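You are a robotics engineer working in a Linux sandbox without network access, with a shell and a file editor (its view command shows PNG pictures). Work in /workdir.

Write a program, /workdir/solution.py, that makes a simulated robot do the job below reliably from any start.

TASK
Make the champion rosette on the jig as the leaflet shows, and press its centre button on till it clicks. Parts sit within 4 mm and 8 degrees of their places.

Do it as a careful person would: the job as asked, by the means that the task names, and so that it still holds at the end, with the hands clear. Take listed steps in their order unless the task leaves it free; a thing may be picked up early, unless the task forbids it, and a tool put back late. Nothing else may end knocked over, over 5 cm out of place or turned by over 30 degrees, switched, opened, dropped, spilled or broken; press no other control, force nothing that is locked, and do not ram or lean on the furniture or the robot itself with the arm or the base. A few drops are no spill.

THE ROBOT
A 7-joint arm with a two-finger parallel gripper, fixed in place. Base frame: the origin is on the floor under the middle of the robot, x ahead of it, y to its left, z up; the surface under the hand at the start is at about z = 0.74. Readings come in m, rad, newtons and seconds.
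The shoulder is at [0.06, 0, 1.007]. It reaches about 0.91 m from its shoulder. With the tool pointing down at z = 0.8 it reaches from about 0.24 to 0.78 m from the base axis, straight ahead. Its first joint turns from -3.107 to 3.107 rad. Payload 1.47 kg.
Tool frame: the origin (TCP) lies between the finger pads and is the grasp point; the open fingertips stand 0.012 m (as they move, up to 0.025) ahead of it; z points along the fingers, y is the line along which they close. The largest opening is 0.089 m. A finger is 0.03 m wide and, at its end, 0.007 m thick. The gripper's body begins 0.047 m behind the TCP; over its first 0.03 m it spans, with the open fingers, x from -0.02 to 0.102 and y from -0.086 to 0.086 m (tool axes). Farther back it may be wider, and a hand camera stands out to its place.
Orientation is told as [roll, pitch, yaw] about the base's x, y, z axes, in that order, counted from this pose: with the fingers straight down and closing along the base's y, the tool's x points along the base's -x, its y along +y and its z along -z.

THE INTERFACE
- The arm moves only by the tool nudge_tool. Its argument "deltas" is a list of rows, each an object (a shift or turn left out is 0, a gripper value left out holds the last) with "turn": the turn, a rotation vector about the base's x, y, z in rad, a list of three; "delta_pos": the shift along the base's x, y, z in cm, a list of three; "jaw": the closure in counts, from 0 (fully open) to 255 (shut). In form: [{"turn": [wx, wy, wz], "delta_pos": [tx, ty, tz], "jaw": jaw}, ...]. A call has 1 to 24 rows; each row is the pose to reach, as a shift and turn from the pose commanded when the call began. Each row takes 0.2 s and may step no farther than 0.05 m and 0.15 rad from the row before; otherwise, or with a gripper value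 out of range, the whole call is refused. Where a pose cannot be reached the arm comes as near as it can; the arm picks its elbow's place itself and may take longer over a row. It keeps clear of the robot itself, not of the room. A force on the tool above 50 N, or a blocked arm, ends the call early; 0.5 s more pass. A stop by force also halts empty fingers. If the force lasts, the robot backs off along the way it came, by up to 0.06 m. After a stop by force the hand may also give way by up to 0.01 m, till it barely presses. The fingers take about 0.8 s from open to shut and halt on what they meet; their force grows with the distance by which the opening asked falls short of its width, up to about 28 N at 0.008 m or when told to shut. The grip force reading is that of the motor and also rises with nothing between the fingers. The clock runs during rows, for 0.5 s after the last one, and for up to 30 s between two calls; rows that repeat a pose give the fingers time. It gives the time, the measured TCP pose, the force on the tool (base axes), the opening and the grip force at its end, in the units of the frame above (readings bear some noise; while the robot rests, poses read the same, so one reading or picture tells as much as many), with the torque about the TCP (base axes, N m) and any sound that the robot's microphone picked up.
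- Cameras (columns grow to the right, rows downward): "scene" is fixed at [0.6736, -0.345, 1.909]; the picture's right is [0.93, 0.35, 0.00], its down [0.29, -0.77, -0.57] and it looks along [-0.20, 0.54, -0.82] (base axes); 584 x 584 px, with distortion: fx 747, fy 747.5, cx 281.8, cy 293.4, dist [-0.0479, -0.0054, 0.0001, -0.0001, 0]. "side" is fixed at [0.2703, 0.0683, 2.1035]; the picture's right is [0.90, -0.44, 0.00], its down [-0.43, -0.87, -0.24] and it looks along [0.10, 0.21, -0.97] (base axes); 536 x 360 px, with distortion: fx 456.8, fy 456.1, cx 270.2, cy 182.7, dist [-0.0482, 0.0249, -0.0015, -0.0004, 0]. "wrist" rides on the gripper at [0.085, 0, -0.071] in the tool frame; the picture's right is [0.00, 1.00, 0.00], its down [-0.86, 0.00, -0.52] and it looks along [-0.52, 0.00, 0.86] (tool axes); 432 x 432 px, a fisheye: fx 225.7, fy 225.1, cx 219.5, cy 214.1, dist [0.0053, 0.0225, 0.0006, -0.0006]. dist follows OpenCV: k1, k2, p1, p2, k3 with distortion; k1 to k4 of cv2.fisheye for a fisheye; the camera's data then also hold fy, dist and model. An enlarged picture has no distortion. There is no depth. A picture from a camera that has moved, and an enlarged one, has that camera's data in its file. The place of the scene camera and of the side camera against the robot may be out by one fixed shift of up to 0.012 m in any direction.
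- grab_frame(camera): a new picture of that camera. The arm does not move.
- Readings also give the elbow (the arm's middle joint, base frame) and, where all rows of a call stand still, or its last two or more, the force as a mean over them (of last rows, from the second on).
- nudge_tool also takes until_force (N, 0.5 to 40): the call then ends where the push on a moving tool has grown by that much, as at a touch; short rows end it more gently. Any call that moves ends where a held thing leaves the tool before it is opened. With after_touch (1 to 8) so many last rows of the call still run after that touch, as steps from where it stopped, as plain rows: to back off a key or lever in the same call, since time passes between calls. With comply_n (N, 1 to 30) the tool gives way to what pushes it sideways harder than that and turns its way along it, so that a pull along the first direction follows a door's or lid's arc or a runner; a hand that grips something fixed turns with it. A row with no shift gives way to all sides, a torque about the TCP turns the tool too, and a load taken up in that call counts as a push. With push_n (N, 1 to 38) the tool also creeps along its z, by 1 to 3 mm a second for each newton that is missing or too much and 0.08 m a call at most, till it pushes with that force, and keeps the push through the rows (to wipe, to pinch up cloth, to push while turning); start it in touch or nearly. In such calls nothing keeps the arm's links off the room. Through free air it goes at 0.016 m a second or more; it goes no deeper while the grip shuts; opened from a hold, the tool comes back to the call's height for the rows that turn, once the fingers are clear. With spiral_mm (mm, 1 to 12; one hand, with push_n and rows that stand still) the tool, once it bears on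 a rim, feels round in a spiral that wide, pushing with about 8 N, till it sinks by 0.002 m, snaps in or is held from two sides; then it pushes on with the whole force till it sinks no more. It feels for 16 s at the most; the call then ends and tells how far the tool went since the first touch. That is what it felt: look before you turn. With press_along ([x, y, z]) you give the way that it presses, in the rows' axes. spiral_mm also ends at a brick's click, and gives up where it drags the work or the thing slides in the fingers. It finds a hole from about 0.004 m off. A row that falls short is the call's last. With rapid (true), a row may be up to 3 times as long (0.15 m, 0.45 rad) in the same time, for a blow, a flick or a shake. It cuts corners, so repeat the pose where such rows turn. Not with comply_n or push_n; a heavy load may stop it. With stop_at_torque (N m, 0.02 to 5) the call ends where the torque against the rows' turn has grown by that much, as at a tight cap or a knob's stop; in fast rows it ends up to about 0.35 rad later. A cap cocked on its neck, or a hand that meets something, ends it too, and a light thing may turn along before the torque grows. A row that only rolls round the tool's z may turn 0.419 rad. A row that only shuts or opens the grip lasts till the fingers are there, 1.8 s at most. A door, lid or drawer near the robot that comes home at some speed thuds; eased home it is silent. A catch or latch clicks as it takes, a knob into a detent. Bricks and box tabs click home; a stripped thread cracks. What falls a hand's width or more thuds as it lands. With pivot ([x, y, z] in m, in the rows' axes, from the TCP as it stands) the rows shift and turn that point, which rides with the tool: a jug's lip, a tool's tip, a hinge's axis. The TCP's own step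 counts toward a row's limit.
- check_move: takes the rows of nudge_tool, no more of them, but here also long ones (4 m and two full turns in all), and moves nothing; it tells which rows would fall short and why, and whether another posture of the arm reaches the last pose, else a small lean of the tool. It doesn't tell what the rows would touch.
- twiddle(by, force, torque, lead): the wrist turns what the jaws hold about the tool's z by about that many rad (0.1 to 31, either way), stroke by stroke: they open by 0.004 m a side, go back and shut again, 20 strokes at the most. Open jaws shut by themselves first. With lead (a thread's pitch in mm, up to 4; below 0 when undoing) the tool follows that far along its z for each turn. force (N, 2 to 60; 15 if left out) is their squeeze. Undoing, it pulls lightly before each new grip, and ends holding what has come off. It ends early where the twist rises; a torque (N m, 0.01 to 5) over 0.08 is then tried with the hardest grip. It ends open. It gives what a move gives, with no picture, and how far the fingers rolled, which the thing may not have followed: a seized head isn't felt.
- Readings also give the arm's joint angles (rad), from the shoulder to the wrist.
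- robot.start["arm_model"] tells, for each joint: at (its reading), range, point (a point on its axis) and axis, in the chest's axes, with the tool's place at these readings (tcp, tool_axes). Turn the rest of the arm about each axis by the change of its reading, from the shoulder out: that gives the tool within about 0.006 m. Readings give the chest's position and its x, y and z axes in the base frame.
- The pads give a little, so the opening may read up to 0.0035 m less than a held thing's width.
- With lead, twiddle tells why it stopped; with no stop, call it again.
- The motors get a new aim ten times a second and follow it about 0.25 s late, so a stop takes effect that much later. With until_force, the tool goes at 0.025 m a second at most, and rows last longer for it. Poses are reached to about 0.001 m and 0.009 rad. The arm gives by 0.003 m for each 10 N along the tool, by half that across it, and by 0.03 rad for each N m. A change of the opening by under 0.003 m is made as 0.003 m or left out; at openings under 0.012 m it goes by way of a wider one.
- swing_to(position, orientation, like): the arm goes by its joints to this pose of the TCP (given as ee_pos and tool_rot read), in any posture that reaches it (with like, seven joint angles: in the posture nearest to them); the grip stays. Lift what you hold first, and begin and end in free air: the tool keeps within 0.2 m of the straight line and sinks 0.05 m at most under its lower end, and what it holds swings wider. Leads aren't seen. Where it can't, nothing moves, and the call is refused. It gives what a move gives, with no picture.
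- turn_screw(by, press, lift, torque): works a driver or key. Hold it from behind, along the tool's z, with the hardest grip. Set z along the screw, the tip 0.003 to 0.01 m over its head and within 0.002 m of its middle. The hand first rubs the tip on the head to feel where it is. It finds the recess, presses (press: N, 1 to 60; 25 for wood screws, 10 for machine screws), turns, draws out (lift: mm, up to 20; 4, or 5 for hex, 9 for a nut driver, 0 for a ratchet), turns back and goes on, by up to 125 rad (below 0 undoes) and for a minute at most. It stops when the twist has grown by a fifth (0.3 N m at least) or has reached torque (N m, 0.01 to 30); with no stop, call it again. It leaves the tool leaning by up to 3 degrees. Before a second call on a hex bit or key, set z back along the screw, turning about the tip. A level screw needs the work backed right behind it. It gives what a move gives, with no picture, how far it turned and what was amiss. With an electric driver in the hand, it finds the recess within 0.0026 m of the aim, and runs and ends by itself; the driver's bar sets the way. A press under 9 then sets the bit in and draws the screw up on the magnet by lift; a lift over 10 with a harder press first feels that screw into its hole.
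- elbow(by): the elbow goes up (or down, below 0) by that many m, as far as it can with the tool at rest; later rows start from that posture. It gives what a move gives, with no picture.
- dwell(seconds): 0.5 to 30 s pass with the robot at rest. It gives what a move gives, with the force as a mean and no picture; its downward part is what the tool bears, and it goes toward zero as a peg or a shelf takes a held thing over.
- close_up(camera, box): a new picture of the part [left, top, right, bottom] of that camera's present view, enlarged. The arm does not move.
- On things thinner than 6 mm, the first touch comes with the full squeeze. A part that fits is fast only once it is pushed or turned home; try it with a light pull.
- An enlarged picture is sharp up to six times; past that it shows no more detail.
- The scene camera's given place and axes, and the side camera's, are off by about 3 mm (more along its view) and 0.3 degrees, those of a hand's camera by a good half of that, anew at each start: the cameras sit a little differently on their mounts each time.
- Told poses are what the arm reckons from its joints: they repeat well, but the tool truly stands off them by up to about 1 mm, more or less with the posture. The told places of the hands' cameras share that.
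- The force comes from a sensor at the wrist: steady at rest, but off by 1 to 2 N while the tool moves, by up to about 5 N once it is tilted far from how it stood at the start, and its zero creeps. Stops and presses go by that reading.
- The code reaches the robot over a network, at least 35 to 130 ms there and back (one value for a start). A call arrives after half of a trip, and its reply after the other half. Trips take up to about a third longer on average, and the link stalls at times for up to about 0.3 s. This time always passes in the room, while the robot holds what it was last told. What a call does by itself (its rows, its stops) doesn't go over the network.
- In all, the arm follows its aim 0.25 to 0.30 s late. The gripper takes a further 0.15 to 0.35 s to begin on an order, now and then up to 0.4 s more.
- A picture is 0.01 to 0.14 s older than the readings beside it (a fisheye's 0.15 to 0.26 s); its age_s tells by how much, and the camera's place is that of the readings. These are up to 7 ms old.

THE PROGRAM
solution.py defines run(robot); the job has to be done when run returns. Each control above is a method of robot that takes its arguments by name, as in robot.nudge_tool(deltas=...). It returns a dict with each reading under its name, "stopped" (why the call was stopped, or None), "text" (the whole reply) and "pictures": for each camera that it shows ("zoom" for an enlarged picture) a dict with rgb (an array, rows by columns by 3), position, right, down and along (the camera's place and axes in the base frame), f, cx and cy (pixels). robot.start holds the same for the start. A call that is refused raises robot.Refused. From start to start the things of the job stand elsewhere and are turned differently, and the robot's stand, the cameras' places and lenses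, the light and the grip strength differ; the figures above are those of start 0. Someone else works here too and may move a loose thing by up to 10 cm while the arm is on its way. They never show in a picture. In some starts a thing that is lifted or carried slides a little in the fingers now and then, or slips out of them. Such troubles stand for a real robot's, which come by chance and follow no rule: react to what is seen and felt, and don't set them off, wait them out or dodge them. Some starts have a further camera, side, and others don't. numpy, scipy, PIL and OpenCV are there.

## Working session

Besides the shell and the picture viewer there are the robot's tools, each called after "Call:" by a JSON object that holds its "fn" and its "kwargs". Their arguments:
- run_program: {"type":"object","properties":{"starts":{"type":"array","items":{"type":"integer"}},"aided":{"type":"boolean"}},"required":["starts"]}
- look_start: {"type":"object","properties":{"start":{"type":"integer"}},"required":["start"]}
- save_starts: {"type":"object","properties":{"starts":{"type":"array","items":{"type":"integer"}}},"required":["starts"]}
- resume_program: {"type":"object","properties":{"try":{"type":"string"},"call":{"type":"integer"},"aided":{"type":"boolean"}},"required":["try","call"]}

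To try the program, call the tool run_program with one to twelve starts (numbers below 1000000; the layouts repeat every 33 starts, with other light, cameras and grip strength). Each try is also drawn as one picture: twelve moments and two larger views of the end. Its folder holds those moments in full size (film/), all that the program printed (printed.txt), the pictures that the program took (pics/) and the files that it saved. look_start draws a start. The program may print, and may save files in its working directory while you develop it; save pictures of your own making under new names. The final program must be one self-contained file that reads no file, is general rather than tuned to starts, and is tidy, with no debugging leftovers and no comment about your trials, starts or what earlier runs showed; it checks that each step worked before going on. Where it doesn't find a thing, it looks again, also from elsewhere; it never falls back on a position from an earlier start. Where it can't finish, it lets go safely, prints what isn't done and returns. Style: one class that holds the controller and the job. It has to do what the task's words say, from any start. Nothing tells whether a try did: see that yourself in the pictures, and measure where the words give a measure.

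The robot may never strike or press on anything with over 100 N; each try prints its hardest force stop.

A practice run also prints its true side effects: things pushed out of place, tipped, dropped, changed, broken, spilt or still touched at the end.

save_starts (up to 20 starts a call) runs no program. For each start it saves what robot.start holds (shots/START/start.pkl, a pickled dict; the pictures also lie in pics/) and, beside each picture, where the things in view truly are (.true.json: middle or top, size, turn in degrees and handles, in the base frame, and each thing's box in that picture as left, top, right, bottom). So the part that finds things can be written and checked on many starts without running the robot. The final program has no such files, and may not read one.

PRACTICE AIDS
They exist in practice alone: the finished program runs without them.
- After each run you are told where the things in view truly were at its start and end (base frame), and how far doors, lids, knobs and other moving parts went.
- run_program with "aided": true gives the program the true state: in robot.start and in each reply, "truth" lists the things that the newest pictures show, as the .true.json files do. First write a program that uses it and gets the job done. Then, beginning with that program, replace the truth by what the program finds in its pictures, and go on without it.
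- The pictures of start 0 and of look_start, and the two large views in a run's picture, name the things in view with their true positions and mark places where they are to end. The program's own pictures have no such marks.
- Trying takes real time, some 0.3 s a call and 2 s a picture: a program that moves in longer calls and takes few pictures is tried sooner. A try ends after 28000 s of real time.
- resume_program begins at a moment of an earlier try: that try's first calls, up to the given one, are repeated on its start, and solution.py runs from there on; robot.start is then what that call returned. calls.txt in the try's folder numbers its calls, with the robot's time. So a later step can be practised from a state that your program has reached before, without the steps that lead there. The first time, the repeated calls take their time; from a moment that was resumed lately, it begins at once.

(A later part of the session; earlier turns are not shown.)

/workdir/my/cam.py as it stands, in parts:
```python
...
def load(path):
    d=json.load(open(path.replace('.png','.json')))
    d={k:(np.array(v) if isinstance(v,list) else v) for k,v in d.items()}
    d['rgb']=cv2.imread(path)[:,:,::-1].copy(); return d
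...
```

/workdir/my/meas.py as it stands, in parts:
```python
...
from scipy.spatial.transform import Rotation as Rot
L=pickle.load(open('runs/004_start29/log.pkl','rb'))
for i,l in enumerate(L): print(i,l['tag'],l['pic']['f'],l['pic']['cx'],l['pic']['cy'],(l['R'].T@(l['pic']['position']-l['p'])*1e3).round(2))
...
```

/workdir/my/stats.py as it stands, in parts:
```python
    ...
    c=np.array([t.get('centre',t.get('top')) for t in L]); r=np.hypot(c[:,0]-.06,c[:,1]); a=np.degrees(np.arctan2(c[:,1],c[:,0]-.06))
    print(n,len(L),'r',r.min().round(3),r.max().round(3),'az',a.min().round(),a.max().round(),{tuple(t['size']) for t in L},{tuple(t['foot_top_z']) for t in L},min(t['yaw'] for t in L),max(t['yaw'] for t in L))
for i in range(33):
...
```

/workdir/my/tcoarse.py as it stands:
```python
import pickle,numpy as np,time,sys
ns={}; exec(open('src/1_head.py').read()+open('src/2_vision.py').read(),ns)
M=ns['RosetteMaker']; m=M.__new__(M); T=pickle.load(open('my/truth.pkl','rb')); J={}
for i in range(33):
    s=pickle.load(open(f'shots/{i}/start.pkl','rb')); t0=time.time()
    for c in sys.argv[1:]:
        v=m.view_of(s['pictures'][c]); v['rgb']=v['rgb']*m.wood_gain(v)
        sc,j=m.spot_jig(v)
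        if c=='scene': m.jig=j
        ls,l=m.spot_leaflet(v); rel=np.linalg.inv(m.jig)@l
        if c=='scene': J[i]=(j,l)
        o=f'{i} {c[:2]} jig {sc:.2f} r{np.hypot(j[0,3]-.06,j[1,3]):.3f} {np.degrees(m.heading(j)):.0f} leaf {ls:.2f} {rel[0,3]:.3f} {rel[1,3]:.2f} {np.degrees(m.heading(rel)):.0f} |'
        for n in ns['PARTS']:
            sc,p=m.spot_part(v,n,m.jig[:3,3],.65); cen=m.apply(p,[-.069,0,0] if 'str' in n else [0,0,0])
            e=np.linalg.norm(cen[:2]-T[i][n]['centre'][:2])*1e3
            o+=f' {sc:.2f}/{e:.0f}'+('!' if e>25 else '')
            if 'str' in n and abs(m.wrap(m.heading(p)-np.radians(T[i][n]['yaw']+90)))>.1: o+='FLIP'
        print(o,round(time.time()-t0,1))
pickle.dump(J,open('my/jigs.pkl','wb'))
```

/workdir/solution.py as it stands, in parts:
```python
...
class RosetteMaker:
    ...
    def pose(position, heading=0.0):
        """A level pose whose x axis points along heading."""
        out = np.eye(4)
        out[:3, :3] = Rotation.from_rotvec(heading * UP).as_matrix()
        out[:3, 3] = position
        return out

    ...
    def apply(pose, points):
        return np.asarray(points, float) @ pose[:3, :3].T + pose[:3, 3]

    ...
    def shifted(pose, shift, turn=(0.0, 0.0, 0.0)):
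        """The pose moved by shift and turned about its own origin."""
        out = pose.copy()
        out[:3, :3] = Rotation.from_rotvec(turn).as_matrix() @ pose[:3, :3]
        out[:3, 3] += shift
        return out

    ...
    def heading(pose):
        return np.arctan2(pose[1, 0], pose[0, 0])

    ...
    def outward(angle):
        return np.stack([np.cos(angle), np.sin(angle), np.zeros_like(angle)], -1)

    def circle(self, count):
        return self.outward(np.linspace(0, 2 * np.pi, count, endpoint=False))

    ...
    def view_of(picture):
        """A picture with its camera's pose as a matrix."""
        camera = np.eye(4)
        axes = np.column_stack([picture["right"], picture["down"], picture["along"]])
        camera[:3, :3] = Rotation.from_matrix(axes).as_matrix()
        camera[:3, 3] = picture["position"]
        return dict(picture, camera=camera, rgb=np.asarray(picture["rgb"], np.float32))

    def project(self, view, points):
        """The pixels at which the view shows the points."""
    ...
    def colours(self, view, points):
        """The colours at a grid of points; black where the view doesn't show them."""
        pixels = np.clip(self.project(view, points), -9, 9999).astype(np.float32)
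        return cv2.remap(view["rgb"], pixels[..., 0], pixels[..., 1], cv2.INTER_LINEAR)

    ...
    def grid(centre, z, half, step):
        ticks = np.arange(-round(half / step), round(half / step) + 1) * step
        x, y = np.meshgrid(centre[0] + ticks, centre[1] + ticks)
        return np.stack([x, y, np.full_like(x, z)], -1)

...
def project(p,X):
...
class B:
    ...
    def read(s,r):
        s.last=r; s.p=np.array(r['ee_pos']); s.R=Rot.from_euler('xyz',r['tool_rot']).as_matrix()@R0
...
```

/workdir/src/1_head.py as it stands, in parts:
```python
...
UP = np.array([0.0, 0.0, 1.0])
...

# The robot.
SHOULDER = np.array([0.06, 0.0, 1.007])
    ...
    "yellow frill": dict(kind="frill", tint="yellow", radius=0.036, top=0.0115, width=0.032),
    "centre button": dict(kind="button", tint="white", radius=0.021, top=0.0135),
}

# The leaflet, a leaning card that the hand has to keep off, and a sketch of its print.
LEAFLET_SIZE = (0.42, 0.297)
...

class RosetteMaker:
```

View /workdir/my/t.png

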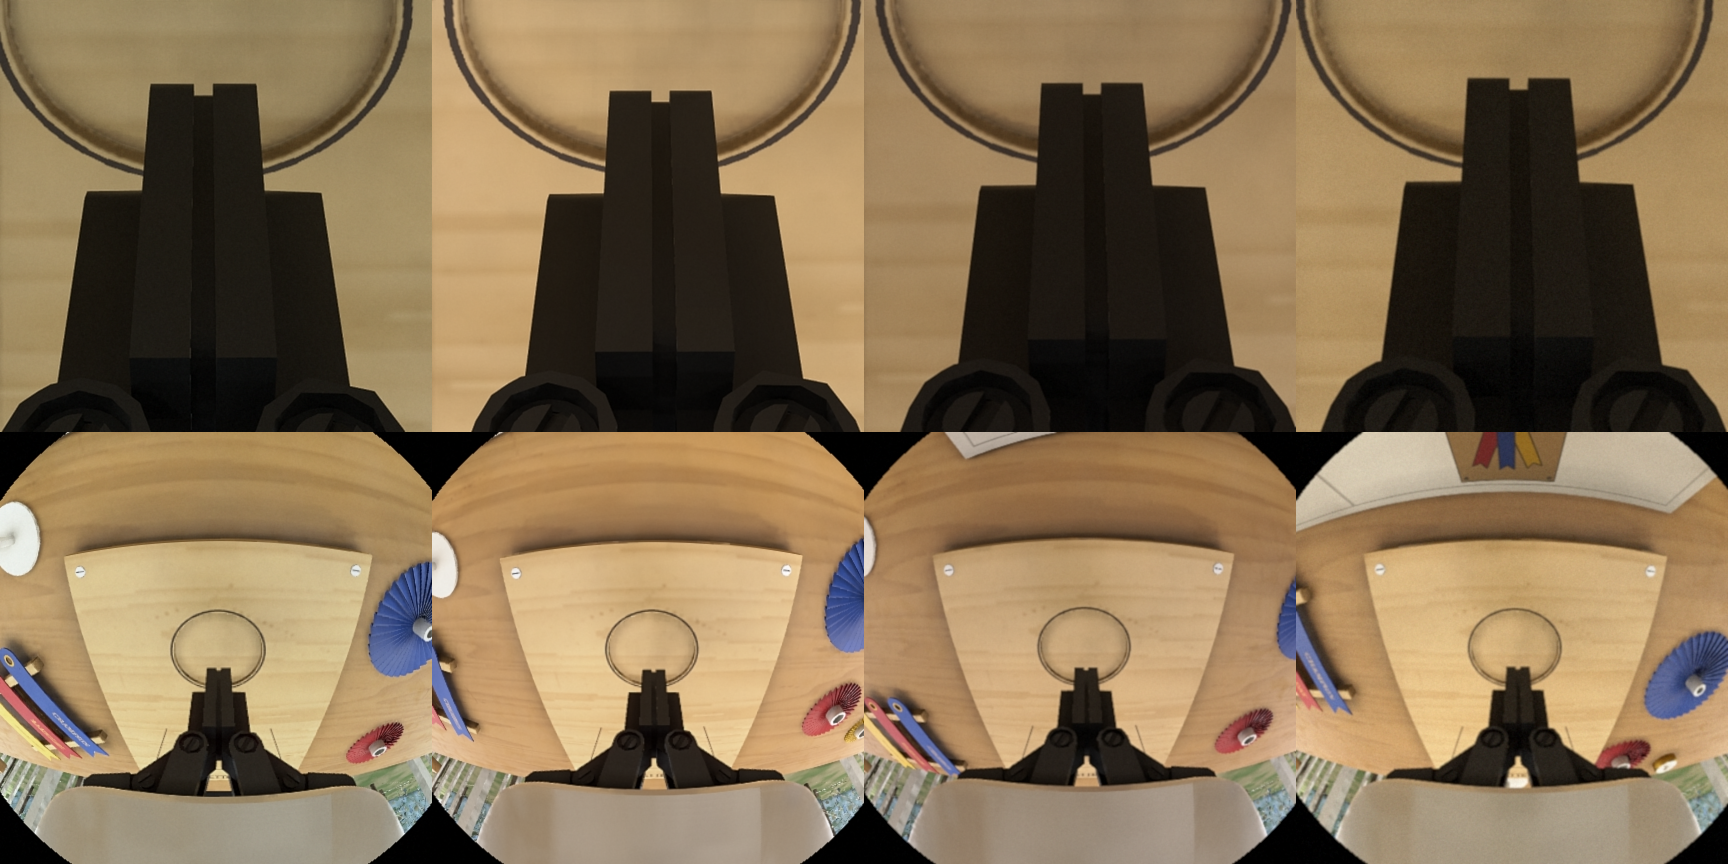

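```bash
cd /workdir
python3 - <<'E'
s=open('src/1_head.py').read()
a=s.index('# The robot.'); b=s.index('# The leaflet')
s=s[:a]+'''# The robot: reach, fingertip lead at each opening, and balls (x, y, z, radius) round the hand.
SHOULDER = np.array([0.06, 0.0, 1.007])
ARM_REACH, WRIST_OFFSET, HAND_LENGTH = 0.64, 0.076, 0.247
TOOL_DOWN = np.diag([-1.0, 1.0, -1.0])
FULL_GAP = 0.089
TIP_LEAD = ((0.0, 0.015, 0.030, 0.044, 0.061, 0.089), (0.0248, 0.0255, 0.0251, 0.024, 0.0213, 0.01))
FINGER_HALF_WIDTH, FINGER_THICKNESS = 0.015, 0.007
HAND_BALLS = np.array([[0, 0.03, 0, 0.02], [0, -0.03, 0, 0.02], [0, 0.055, -0.06, 0.032],
                       [0, -0.055, -0.06, 0.032], [0.088, 0, -0.075, 0.032], [0.05, 0, -0.11, 0.03],
                       [0, 0, -0.11, 0.06], [0, 0, -0.18, 0.05], [0, 0, -0.25, 0.065]])
WRIST_TURN_LIMIT = 2.7

# The jig.
JIG_HEIGHT = 0.016
JIG_MIDDLE, JIG_HALF = np.array([-0.06, 0.0]), np.array([0.135, 0.1])
RING_RADIUS = 0.0321
FAN_ANGLE = np.radians(20)

# The parts, in the order of the leaflet. width is what the fingers span, tips their height over
# the part's underside. Over the jig's top, the underside starts on at entry and ends at seat.
STREAMER = dict(kind="streamer", radius=0.015, top=0.0015, width=0.03, tips=-0.007, entry=0.027)
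PARTS = {
    "backing disc": dict(kind="disc", tint="white", radius=0.03, top=0.003, width=0.008,
                         tips=0.007, entry=0.0, seat=-0.003),
    "red streamer": dict(STREAMER, tint="red", seat=0.0, turn=-FAN_ANGLE),
    "yellow streamer": dict(STREAMER, tint="yellow", seat=0.0015, turn=FAN_ANGLE),
    "blue streamer": dict(STREAMER, tint="blue", seat=0.003, turn=0.0),
    "blue frill": dict(kind="frill", tint="blue", radius=0.06, top=0.0185, width=0.016,
                       tips=0.0055, entry=0.027, seat=0.0045),
    "red frill": dict(kind="frill", tint="red", radius=0.048, top=0.015, width=0.024,
                      tips=0.0055, entry=0.023, seat=0.008),
    "yellow frill": dict(kind="frill", tint="yellow", radius=0.036, top=0.0115, width=0.032,
                         tips=0.005, entry=0.023, seat=0.0115),
    "centre button": dict(kind="button", tint="white", radius=0.021, top=0.0135, width=0.042,
                          tips=0.003, entry=0.027, seat=0.02, turn=0.0),
}
STREAMER_GRIP = 0.07
HUB_WALL = 0.0035
FRILL_THICKNESS = 0.0035
BUTTON_FACE_RADIUS = 0.0193
HORSE_MM = ((4.6, 10.1), (9.3, 4.6), (8.5, 3.4), (6.3, 5), (4.1, -0.6), (3.9, -2.3), (6.1, -5.3),
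            (5.4, -9.6), (4.5, -9.5), (5, -5.9), (2.4, -3.1), (1.8, -10.1), (0.8, -10.1),
            (0.8, -2.6), (-4.1, -2), (-4.6, -5), (-3.6, -10.1), (-4.8, -10.1), (-6.3, -5.4),
            (-6.4, -2.6), (-8, -5.5), (-8.3, -10.1), (-9.4, -10.1), (-9.1, -5), (-8.1, -1.1),
            (-9.6, -3), (-10.5, -2), (-8.4, 2), (-6.3, 3.4), (1, 3.4))

# How far a fit may move a part: shifts along, and turns about, the part's x, y and z.
LYING_FLAT = (0.01, 0.01, 0.0002, 0.001, 0.001, 0.2)
ANY_WAY = (0.01, 0.01, 0.01, 0.2, 0.2, 0.2)

'''+s[b:]
open('src/1_head.py','w').write(s)
E
cat > src/3_fit.py <<'E'
    # ------------------------------------------------------------------ fine measuring

    @staticmethod
    def shade(colours, tint):
        """A value that is high on the given tint and low on what lies beside it."""
        r, g, b = np.moveaxis(colours, -1, 0)
        return dict(red=r - g, yellow=g - b, blue=b - r, white=colours.min(-1), line=g)[tint]

    def round_edge(self, radius, z, tint, inward=False, **more):
        normals = self.circle(72)
        return dict(points=radius * normals + z * UP, normals=-normals if inward else normals,
                    tint=tint, **more)

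    def edges_of(self, name, seated=False):
        """A part's edges. wall is the height of a side of the same tint; rough is in mm."""
        part = PARTS[name]
        kind, top, tint, radius = part["kind"], part["top"], part["tint"], part["radius"]
        if kind == "disc":
            return [self.round_edge(radius, top, tint, wall=0.0 if seated else top)]
        if kind == "button":
            return [self.round_edge(BUTTON_FACE_RADIUS, top, tint)]
        if kind == "frill":
            hub = part["width"] / 2
            return [self.round_edge(hub, top, "white", wall=np.nan),
                    self.round_edge(hub - HUB_WALL, top, "white", inward=True),
                    self.round_edge(radius - 0.0005, FRILL_THICKNESS / 2, tint, rough=1.0)]
        end = self.outward(np.linspace(-np.pi / 2, np.pi / 2, 20))
        side = np.repeat([[0.0, 1, 0], [0, -1, 0]], 36, 0)
        along = np.tile(np.linspace(-0.15, -0.005, 36), 2)[:, None] * [1, 0, 0]
        normals = np.vstack([end, side])
        points = radius * normals + np.vstack([0 * end, along]) + top * UP
        return [self.round_edge(0.007, top, tint, inward=True),
                dict(points=points, normals=normals, tint=tint, wall=top)]

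    def in_sight(self, view, points):
        """Which points lie in the wrist camera's picture, with no part of the hand before them."""
        pixels = self.project(view, points)
        inside = ((pixels > 3) & (pixels < np.array(view["rgb"].shape[1::-1]) - 4)).all(-1)
        share = np.linspace(0, 1, 60)[:, None, None]
        ray = points + share * (view["camera"][:3, 3] - points)
        x, y, z = np.moveaxis(self.apply(np.linalg.inv(view["tool"]), ray), -1, 0)
        above_tip = np.interp(view["gap"], *TIP_LEAD) + 0.001 - z
        behind_pad = np.abs(y) - view["gap"] / 2 + 0.001
        finger = ((np.abs(x) < FINGER_HALF_WIDTH + 0.002) & (above_tip > 0) & (behind_pad > 0)
                  & (behind_pad < 0.01 + 0.5 * above_tip))
        body = (np.abs(x) < 0.04) & (z < -0.045)
        return inside & ~(finger | body).any(0)

    def edge_response(self, view, pose, edge, offsets, blur):
        """How strongly the edge shows at each offset along its normals, where it is in sight."""
        points, normals = edge["points"].copy(), edge["normals"]
        to_camera = self.apply(np.linalg.inv(pose), view["camera"][:3, 3]) - points
        points[(to_camera * normals).sum(1) > 0, 2] -= edge.get("wall", 0.0)
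        shown = np.isfinite(points[:, 2])
        shown[shown] = self.in_sight(view, self.apply(pose, points[shown]))
        points, normals = points[shown], normals[shown]
        if not shown.any():
            return points, normals, np.zeros((0, len(offsets)))
        probes = self.apply(pose, points[:, None] + offsets[:, None] * normals[:, None])
        order, width = 2 if edge["tint"] == "line" else 1, blur / (offsets[1] - offsets[0])
        slope = gaussian_filter1d(self.shade(self.colours(view, probes), edge["tint"]), width,
                                  order=order, mode="nearest", truncate=6)
        return points, normals, slope * (-width) ** order

    def centre_on(self, view, pose, edges, reach):
        """The pose, slid in its own plane to where its edges show best."""
        offsets = np.arange(-1.5 * reach, 1.5 * reach, 0.0001)
        slides = self.grid((0, 0), 0, reach, 0.0003).reshape(-1, 3)
        votes = np.zeros(len(slides))
        for edge in edges:
            _, normals, response = self.edge_response(view, pose, edge, offsets, 0.0006)
            cells = np.searchsorted(offsets, normals @ slides.T).clip(0, len(offsets) - 1)
            votes += np.take_along_axis(response.clip(0, 25), cells, 1).sum(0)
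        return pose @ self.pose(slides[votes.argmax()])

    def trace(self, view, pose, edges, reach):
        """Finds the edges near where the pose has them, as rays in the camera's frame."""
        marks = []
        for edge in edges:
            rough = edge.get("rough", 0.15) / 1000
            offsets = np.arange(-1, 1, 0.01) * (reach + rough + 0.001)
            points, normals, response = self.edge_response(view, pose, edge, offsets,
                                                           0.0002 + rough / 2 + reach / 20)
            response[:, np.abs(offsets) > reach + rough] = 0
            seen = self.apply(pose, points + offsets[response.argmax(1), None] * normals)
            marks.append(dict(points=points, normals=normals, clear=response.max(1) > 4,
                              rays=self.apply(np.linalg.inv(view["camera"]), seen),
                              rough=np.full(len(points), rough)))
        return {key: np.concatenate([m[key] for m in marks]) for key in marks[0]}

    @staticmethod
    def misfit(camera, pose, marks):
        """How far each traced edge point lies off the part's edge, in units of its roughness."""
        local = np.linalg.inv(pose) @ camera
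        rays = marks["rays"] @ local[:3, :3].T
        hits = local[:3, 3] + rays * ((marks["points"][:, 2] - local[2, 3]) / rays[:, 2])[:, None]
        return ((hits - marks["points"]) * marks["normals"]).sum(1) / marks["rough"]

    def fit(self, view, guess, edges, freedom=LYING_FLAT, reach=0.008):
        """The pose that lays the edges on the picture, and the share of them that agrees."""
        start = self.centre_on(view, guess, edges, reach)

        def moved(change):
            change = change * freedom
            return start @ self.shifted(np.eye(4), change[:3], change[3:])

        def cost(change, marks, slack):
            off = self.misfit(view["camera"], moved(change), marks)[marks["clear"]] / slack
            return np.concatenate([0.4 * slack * np.sign(off) * np.sqrt(np.log1p(off ** 2)), change])

        change = np.zeros(6)
        for span, slack in ((0.004, 6), (0.002, 3), (0.001, 1.5), (0.0007, 1)):
            marks = self.trace(view, moved(change), edges, span)
            if marks["clear"].sum() < 15:
                return guess, 0.0
            change = least_squares(cost, change, args=(marks, slack), max_nfev=30).x
        off = self.misfit(view["camera"], moved(change), marks)
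        return moved(change), np.mean(marks["clear"] & (np.abs(off) < 3))

    def upright(self, view, pose):
        """The button's pose turned so that x is up for its horse, and how well the horse matches."""
        shape = np.zeros((300, 300), np.float32)
        cv2.fillPoly(shape, [np.int32(np.round(np.array(HORSE_MM) * 10 + 150))], 1)
        points = np.linspace(0.002, 0.014, 25)[:, None, None] * self.circle(360)
        cells = np.float32(points * 1e4)
        horse = cv2.remap(shape, 150 - cells[..., 1], 150 + cells[..., 0], cv2.INTER_LINEAR)
        face = self.apply(pose, points + PARTS["centre button"]["top"] * UP)
        dark = -self.shade(self.colours(view, face), "white")
        horse, dark = [(a - a.mean()) / (a.std() + 1e-6) for a in (horse, dark)]
        match = np.array([np.mean(np.roll(horse, turn, 1) * dark) for turn in range(360)])
        return pose @ self.pose((0, 0, 0), np.radians(match.argmax())), match.max()

E
cat > my/tfit.py <<'E'
import pickle,numpy as np,time,sys,glob
from scipy.spatial.transform import Rotation as Rot
np.set_printoptions(suppress=True,linewidth=200,precision=2)
ns={}; exec(''.join(open(f).read() for f in sorted(glob.glob('src/[123]_*.py'))),ns)
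M=ns['RosetteMaker']; m=M.__new__(M); T=pickle.load(open('my/truth.pkl','rb'))[29]
L=pickle.load(open('runs/004_start29/log.pkl','rb'))
c=np.array([-1.32,.12,1.15,-1.91,.15,-.82])/1e3
for l in L:
    n=l['tag']
    if n not in T or 'model' in l['pic']: continue
    v=m.view_of(l['pic']); v['camera']=m.shifted(v['camera'],l['R']@c[:3],l['R']@c[3:]); v['tool']=np.eye(4); v['tool'][:3,:3]=l['R']; v['tool'][:3,3]=l['p']; v['gap']=l['gap']
    t=T[n]; g=m.pose([*t['centre'][:2],t['foot_top_z'][0]],np.radians(t['yaw']+90))
    if 'str' in n: g=g@m.pose((.069,0,0))
    for fr in ('LYING_FLAT','ANY_WAY'):
        t0=time.time(); E=m.edges_of(n); p,q=m.fit(v,m.shifted(g,[.003,-.003,0],[0,0,.02]),E,ns[fr]); d=np.linalg.inv(g)@p
        rs=[]
        for e in E:
            k=m.trace(v,p,[e],.0007); o=m.misfit(v['camera'],p,k)*k['rough']*1e3; rs.append((len(o),int(k['clear'].sum()),round(float(np.median(o)),2),round(float(np.std(o[k['clear']])),2)) if len(o) else None)
        print(n,fr[:3],(p[:3,3]-g[:3,3])*1e3,np.degrees(Rot.from_matrix(d[:3,:3]).as_rotvec()),round(q,2),rs,round(time.time()-t0,2))
    if 'butt' in n: p,q=m.upright(v,p); print(np.degrees(m.heading(p))-90,q)
E
python3 my/tfit.py
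```

```text
backing disc LYI [-1.21 -0.8  -0.27] [-0.   -0.    1.17] 0.99 [(72, 72, -0.18, 0.1)] 0.1
backing disc ANY [-1.29 -0.83 -1.21] [-0.4  -0.04  1.15] 0.99 [(72, 72, -0.0, 0.09)] 0.04
backing disc LYI [-1.77  0.58 -0.03] [ 0.   -0.    1.15] 0.9 [(31, 31, -0.04, 0.23)] 0.04
backing disc ANY [-1.23 -1.75 -2.31] [0.32 0.96 1.13] 1.0 [(33, 33, 0.02, 0.07)] 0.03
red streamer LYI [-0.35  0.37 -0.09] [-0.    0.   -0.29] 1.0 [(72, 72, 0.09, 0.04), (84, 84, -0.02, 0.08)] 0.06
red streamer ANY [-0.19  0.75 -0.92] [ 0.05  0.58 -0.29] 1.0 [(72, 72, 0.04, 0.04), (84, 84, 0.02, 0.09)] 0.06
blue frill LYI [-1.01  0.74 -0.08] [-0.    0.    1.14] 1.0 [(72, 72, -0.09, 0.04), (72, 72, 0.13, 0.05), (72, 72, 0.38, 0.47)] 0.08
blue frill ANY [-0.91  0.8  -4.97] [ 0.05  0.24 10.61] 1.0 [(72, 72, 0.18, 0.03), (72, 72, -0.04, 0.05), (72, 72, 1.67, 0.02)] 0.1
blue frill LYI [-0.65  0.23 -0.05] [-0.    0.    1.14] 0.87 [(39, 39, -0.35, 0.13), (72, 72, 0.02, 0.19), None] 0.08
blue frill ANY [-1.34 -0.19 -1.9 ] [-0.48  1.47  1.16] 0.96 [(39, 39, -0.04, 0.05), (72, 72, -0.02, 0.23), None] 0.06
red frill LYI [-0.24  0.08 -0.11] [-0.    0.    1.15] 0.84 [(72, 72, -0.15, 0.07), (72, 72, 0.12, 0.37), (72, 72, 0.43, 0.34)] 0.11
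red frill ANY [-0.18  0.07 -3.53] [-0.29  0.13  6.93] 0.82 [(72, 72, 0.13, 0.05), (72, 72, 0.43, 0.4), (72, 72, 1.47, 0.26)] 0.09
red frill LYI [-0.43  0.16 -0.07] [-0.    0.    1.15] 0.83 [(39, 39, -0.43, 0.13), (72, 72, 0.0, 0.19), (4, 4, 1.27, 1.12)] 0.08
red frill ANY [-1.02 -0.1  -1.49] [-0.91  0.46  1.16] 0.93 [(39, 39, -0.06, 0.05), (72, 72, -0.04, 0.29), (6, 4, 1.27, 0.6)] 0.06
yellow frill LYI [ 0.24 -0.1  -0.14] [-0.   -0.    1.14] 0.83 [(72, 72, -0.15, 0.06), (72, 72, 0.73, 0.4), (72, 72, 0.54, 0.22)] 0.12
yellow frill ANY [ 0.29  0.07 -2.24] [-0.89  0.76 -1.26] 0.82 [(72, 72, 0.07, 0.07), (72, 72, 0.57, 0.43), (72, 72, 1.21, 0.31)] 0.09
yellow frill LYI [-0.15 -0.08 -0.13] [0.   0.01 1.14] 0.85 [(40, 40, -0.44, 0.14), (72, 72, 0.02, 0.09), (20, 20, 0.22, 1.04)] 0.09
yellow frill ANY [-0.81 -0.14 -1.42] [0.41 0.49 1.22] 0.96 [(40, 40, -0.09, 0.06), (72, 72, -0.07, 0.19), (21, 21, 0.86, 0.82)] 0.07
centre button LYI [-1.36 -0.71 -0.09] [-0.   -0.    1.07] 0.49 [(72, 72, -0.46, 0.32)] 0.06
centre button ANY [-0.8 -0.3 -6.2] [-1.    0.67  1.01] 0.88 [(72, 72, -0.0, 0.23)] 0.05
-148.99342619358367 0.9529946
centre button LYI [ 0.05 -0.4  -0.09] [ 0.01 -0.    1.32] 0.58 [(72, 70, -0.54, 0.37)] 0.07
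centre button ANY [-4.28 -0.92 -5.01] [0.23 0.04 1.14] 1.0 [(72, 72, -0.0, 0.02)] 0.04
-148.86013602203653 0.95366496
```

```bash
cd /workdir; cat > my/prof.py <<'E'
exec(open('my/tfit.py').read().split('for l in L:')[0])
for l in L:
    n=l['tag']
    if n not in T or 'model' in l['pic'] or l['pic']['f']>1000 or 'str' in n: continue
    v=m.view_of(l['pic']); v['camera']=m.shifted(v['camera'],l['R']@c[:3],l['R']@c[3:]); v['tool']=np.eye(4); v['tool'][:3,:3]=l['R']; v['tool'][:3,3]=l['p']; v['gap']=l['gap']
    t=T[n]; g=m.pose([*t['centre'][:2],t['foot_top_z'][0]],np.radians(t['yaw']+90)); P=ns['PARTS'][n]
    E=m.edges_of(n)[:1]
    if 'butt' in n: E=[m.round_edge(.0188,.0135,'white')]
    p,q=m.fit(v,g,E,(.01,.01,1e-6,1e-6,1e-6,1e-6))
    rr={'disc':[(28.6,30.6)],'frill':[(P['width']*500-4.6,P['width']*500+.6),(P['radius']*1e3-2,P['radius']*1e3+1.4)],'button':[(16,21.6)]}[P['kind']]
    for a,b in rr:
        r=np.arange(a,b,.2); z=P['top'] if a<30 else .003
        col=m.colours(v,m.apply(p,r[:,None,None]/1e3*m.circle(360)+[0,0,z])).mean(1)
        print(n,' '.join(f'{x:.1f}:{k[2]:.0f}' for x,k in zip(r,col)))
E
python3 my/prof.py
```

```text
backing disc 28.6:189 28.8:182 29.0:170 29.2:164 29.4:163 29.6:149 29.8:110 30.0:79 30.2:68 30.4:68
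blue frill 3.4:29 3.6:31 3.8:42 4.0:60 4.2:85 4.4:123 4.6:166 4.8:193 5.0:199 5.2:197 5.4:196 5.6:196 5.8:196 6.0:196 6.2:196 6.4:196 6.6:196 6.8:197 7.0:197 7.2:197 7.4:197 7.6:188 7.8:154 8.0:108 8.2:76 8.4:69
blue frill 58.0:126 58.2:125 58.4:124 58.6:122 58.8:120 59.0:118 59.2:115 59.4:110 59.6:104 59.8:98 60.0:93 60.2:88 60.4:84 60.6:80 60.8:77 61.0:76 61.2:76
red frill 7.4:53 7.6:80 7.8:113 8.0:132 8.2:138 8.4:159 8.6:193 8.8:215 9.0:220 9.2:220 9.4:220 9.6:220 9.8:220 10.0:220 10.2:220 10.4:220 10.6:220 10.8:220 11.0:219 11.2:215 11.4:208 11.6:190 11.8:143 12.0:84 12.2:50 12.4:45
red frill 46.0:54 46.2:55 46.4:55 46.6:55 46.8:55 47.0:58 47.2:63 47.4:69 47.6:74 47.8:78 48.0:83 48.2:87 48.4:89 48.6:89 48.8:89 49.0:89 49.2:90
yellow frill 11.4:53 11.6:95 11.8:125 12.0:129 12.2:129 12.4:143 12.6:183 12.8:203 13.0:204 13.2:204 13.4:204 13.6:204 13.8:204 14.0:204 14.2:205 14.4:204 14.6:204 14.8:204 15.0:204 15.2:201 15.4:189 15.6:175 15.8:130 16.0:64 16.2:40 16.4:34 16.6:32
yellow frill 34.0:32 34.2:32 34.4:32 34.6:33 34.8:33 35.0:35 35.2:38 35.4:44 35.6:53 35.8:62 36.0:69 36.2:70 36.4:72 36.6:77 36.8:79 37.0:80 37.2:81
centre button 16.0:208 16.2:206 16.4:188 16.6:163 16.8:142 17.0:128 17.2:124 17.4:139 17.6:162 17.8:191 18.0:199 18.2:182 18.4:160 18.6:135 18.8:106 19.0:78 19.2:52 19.4:41 19.6:40 19.8:35 20.0:33 20.2:42 20.4:54 20.6:63 20.8:67 21.0:69 21.2:70 21.4:72 21.6:73
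```

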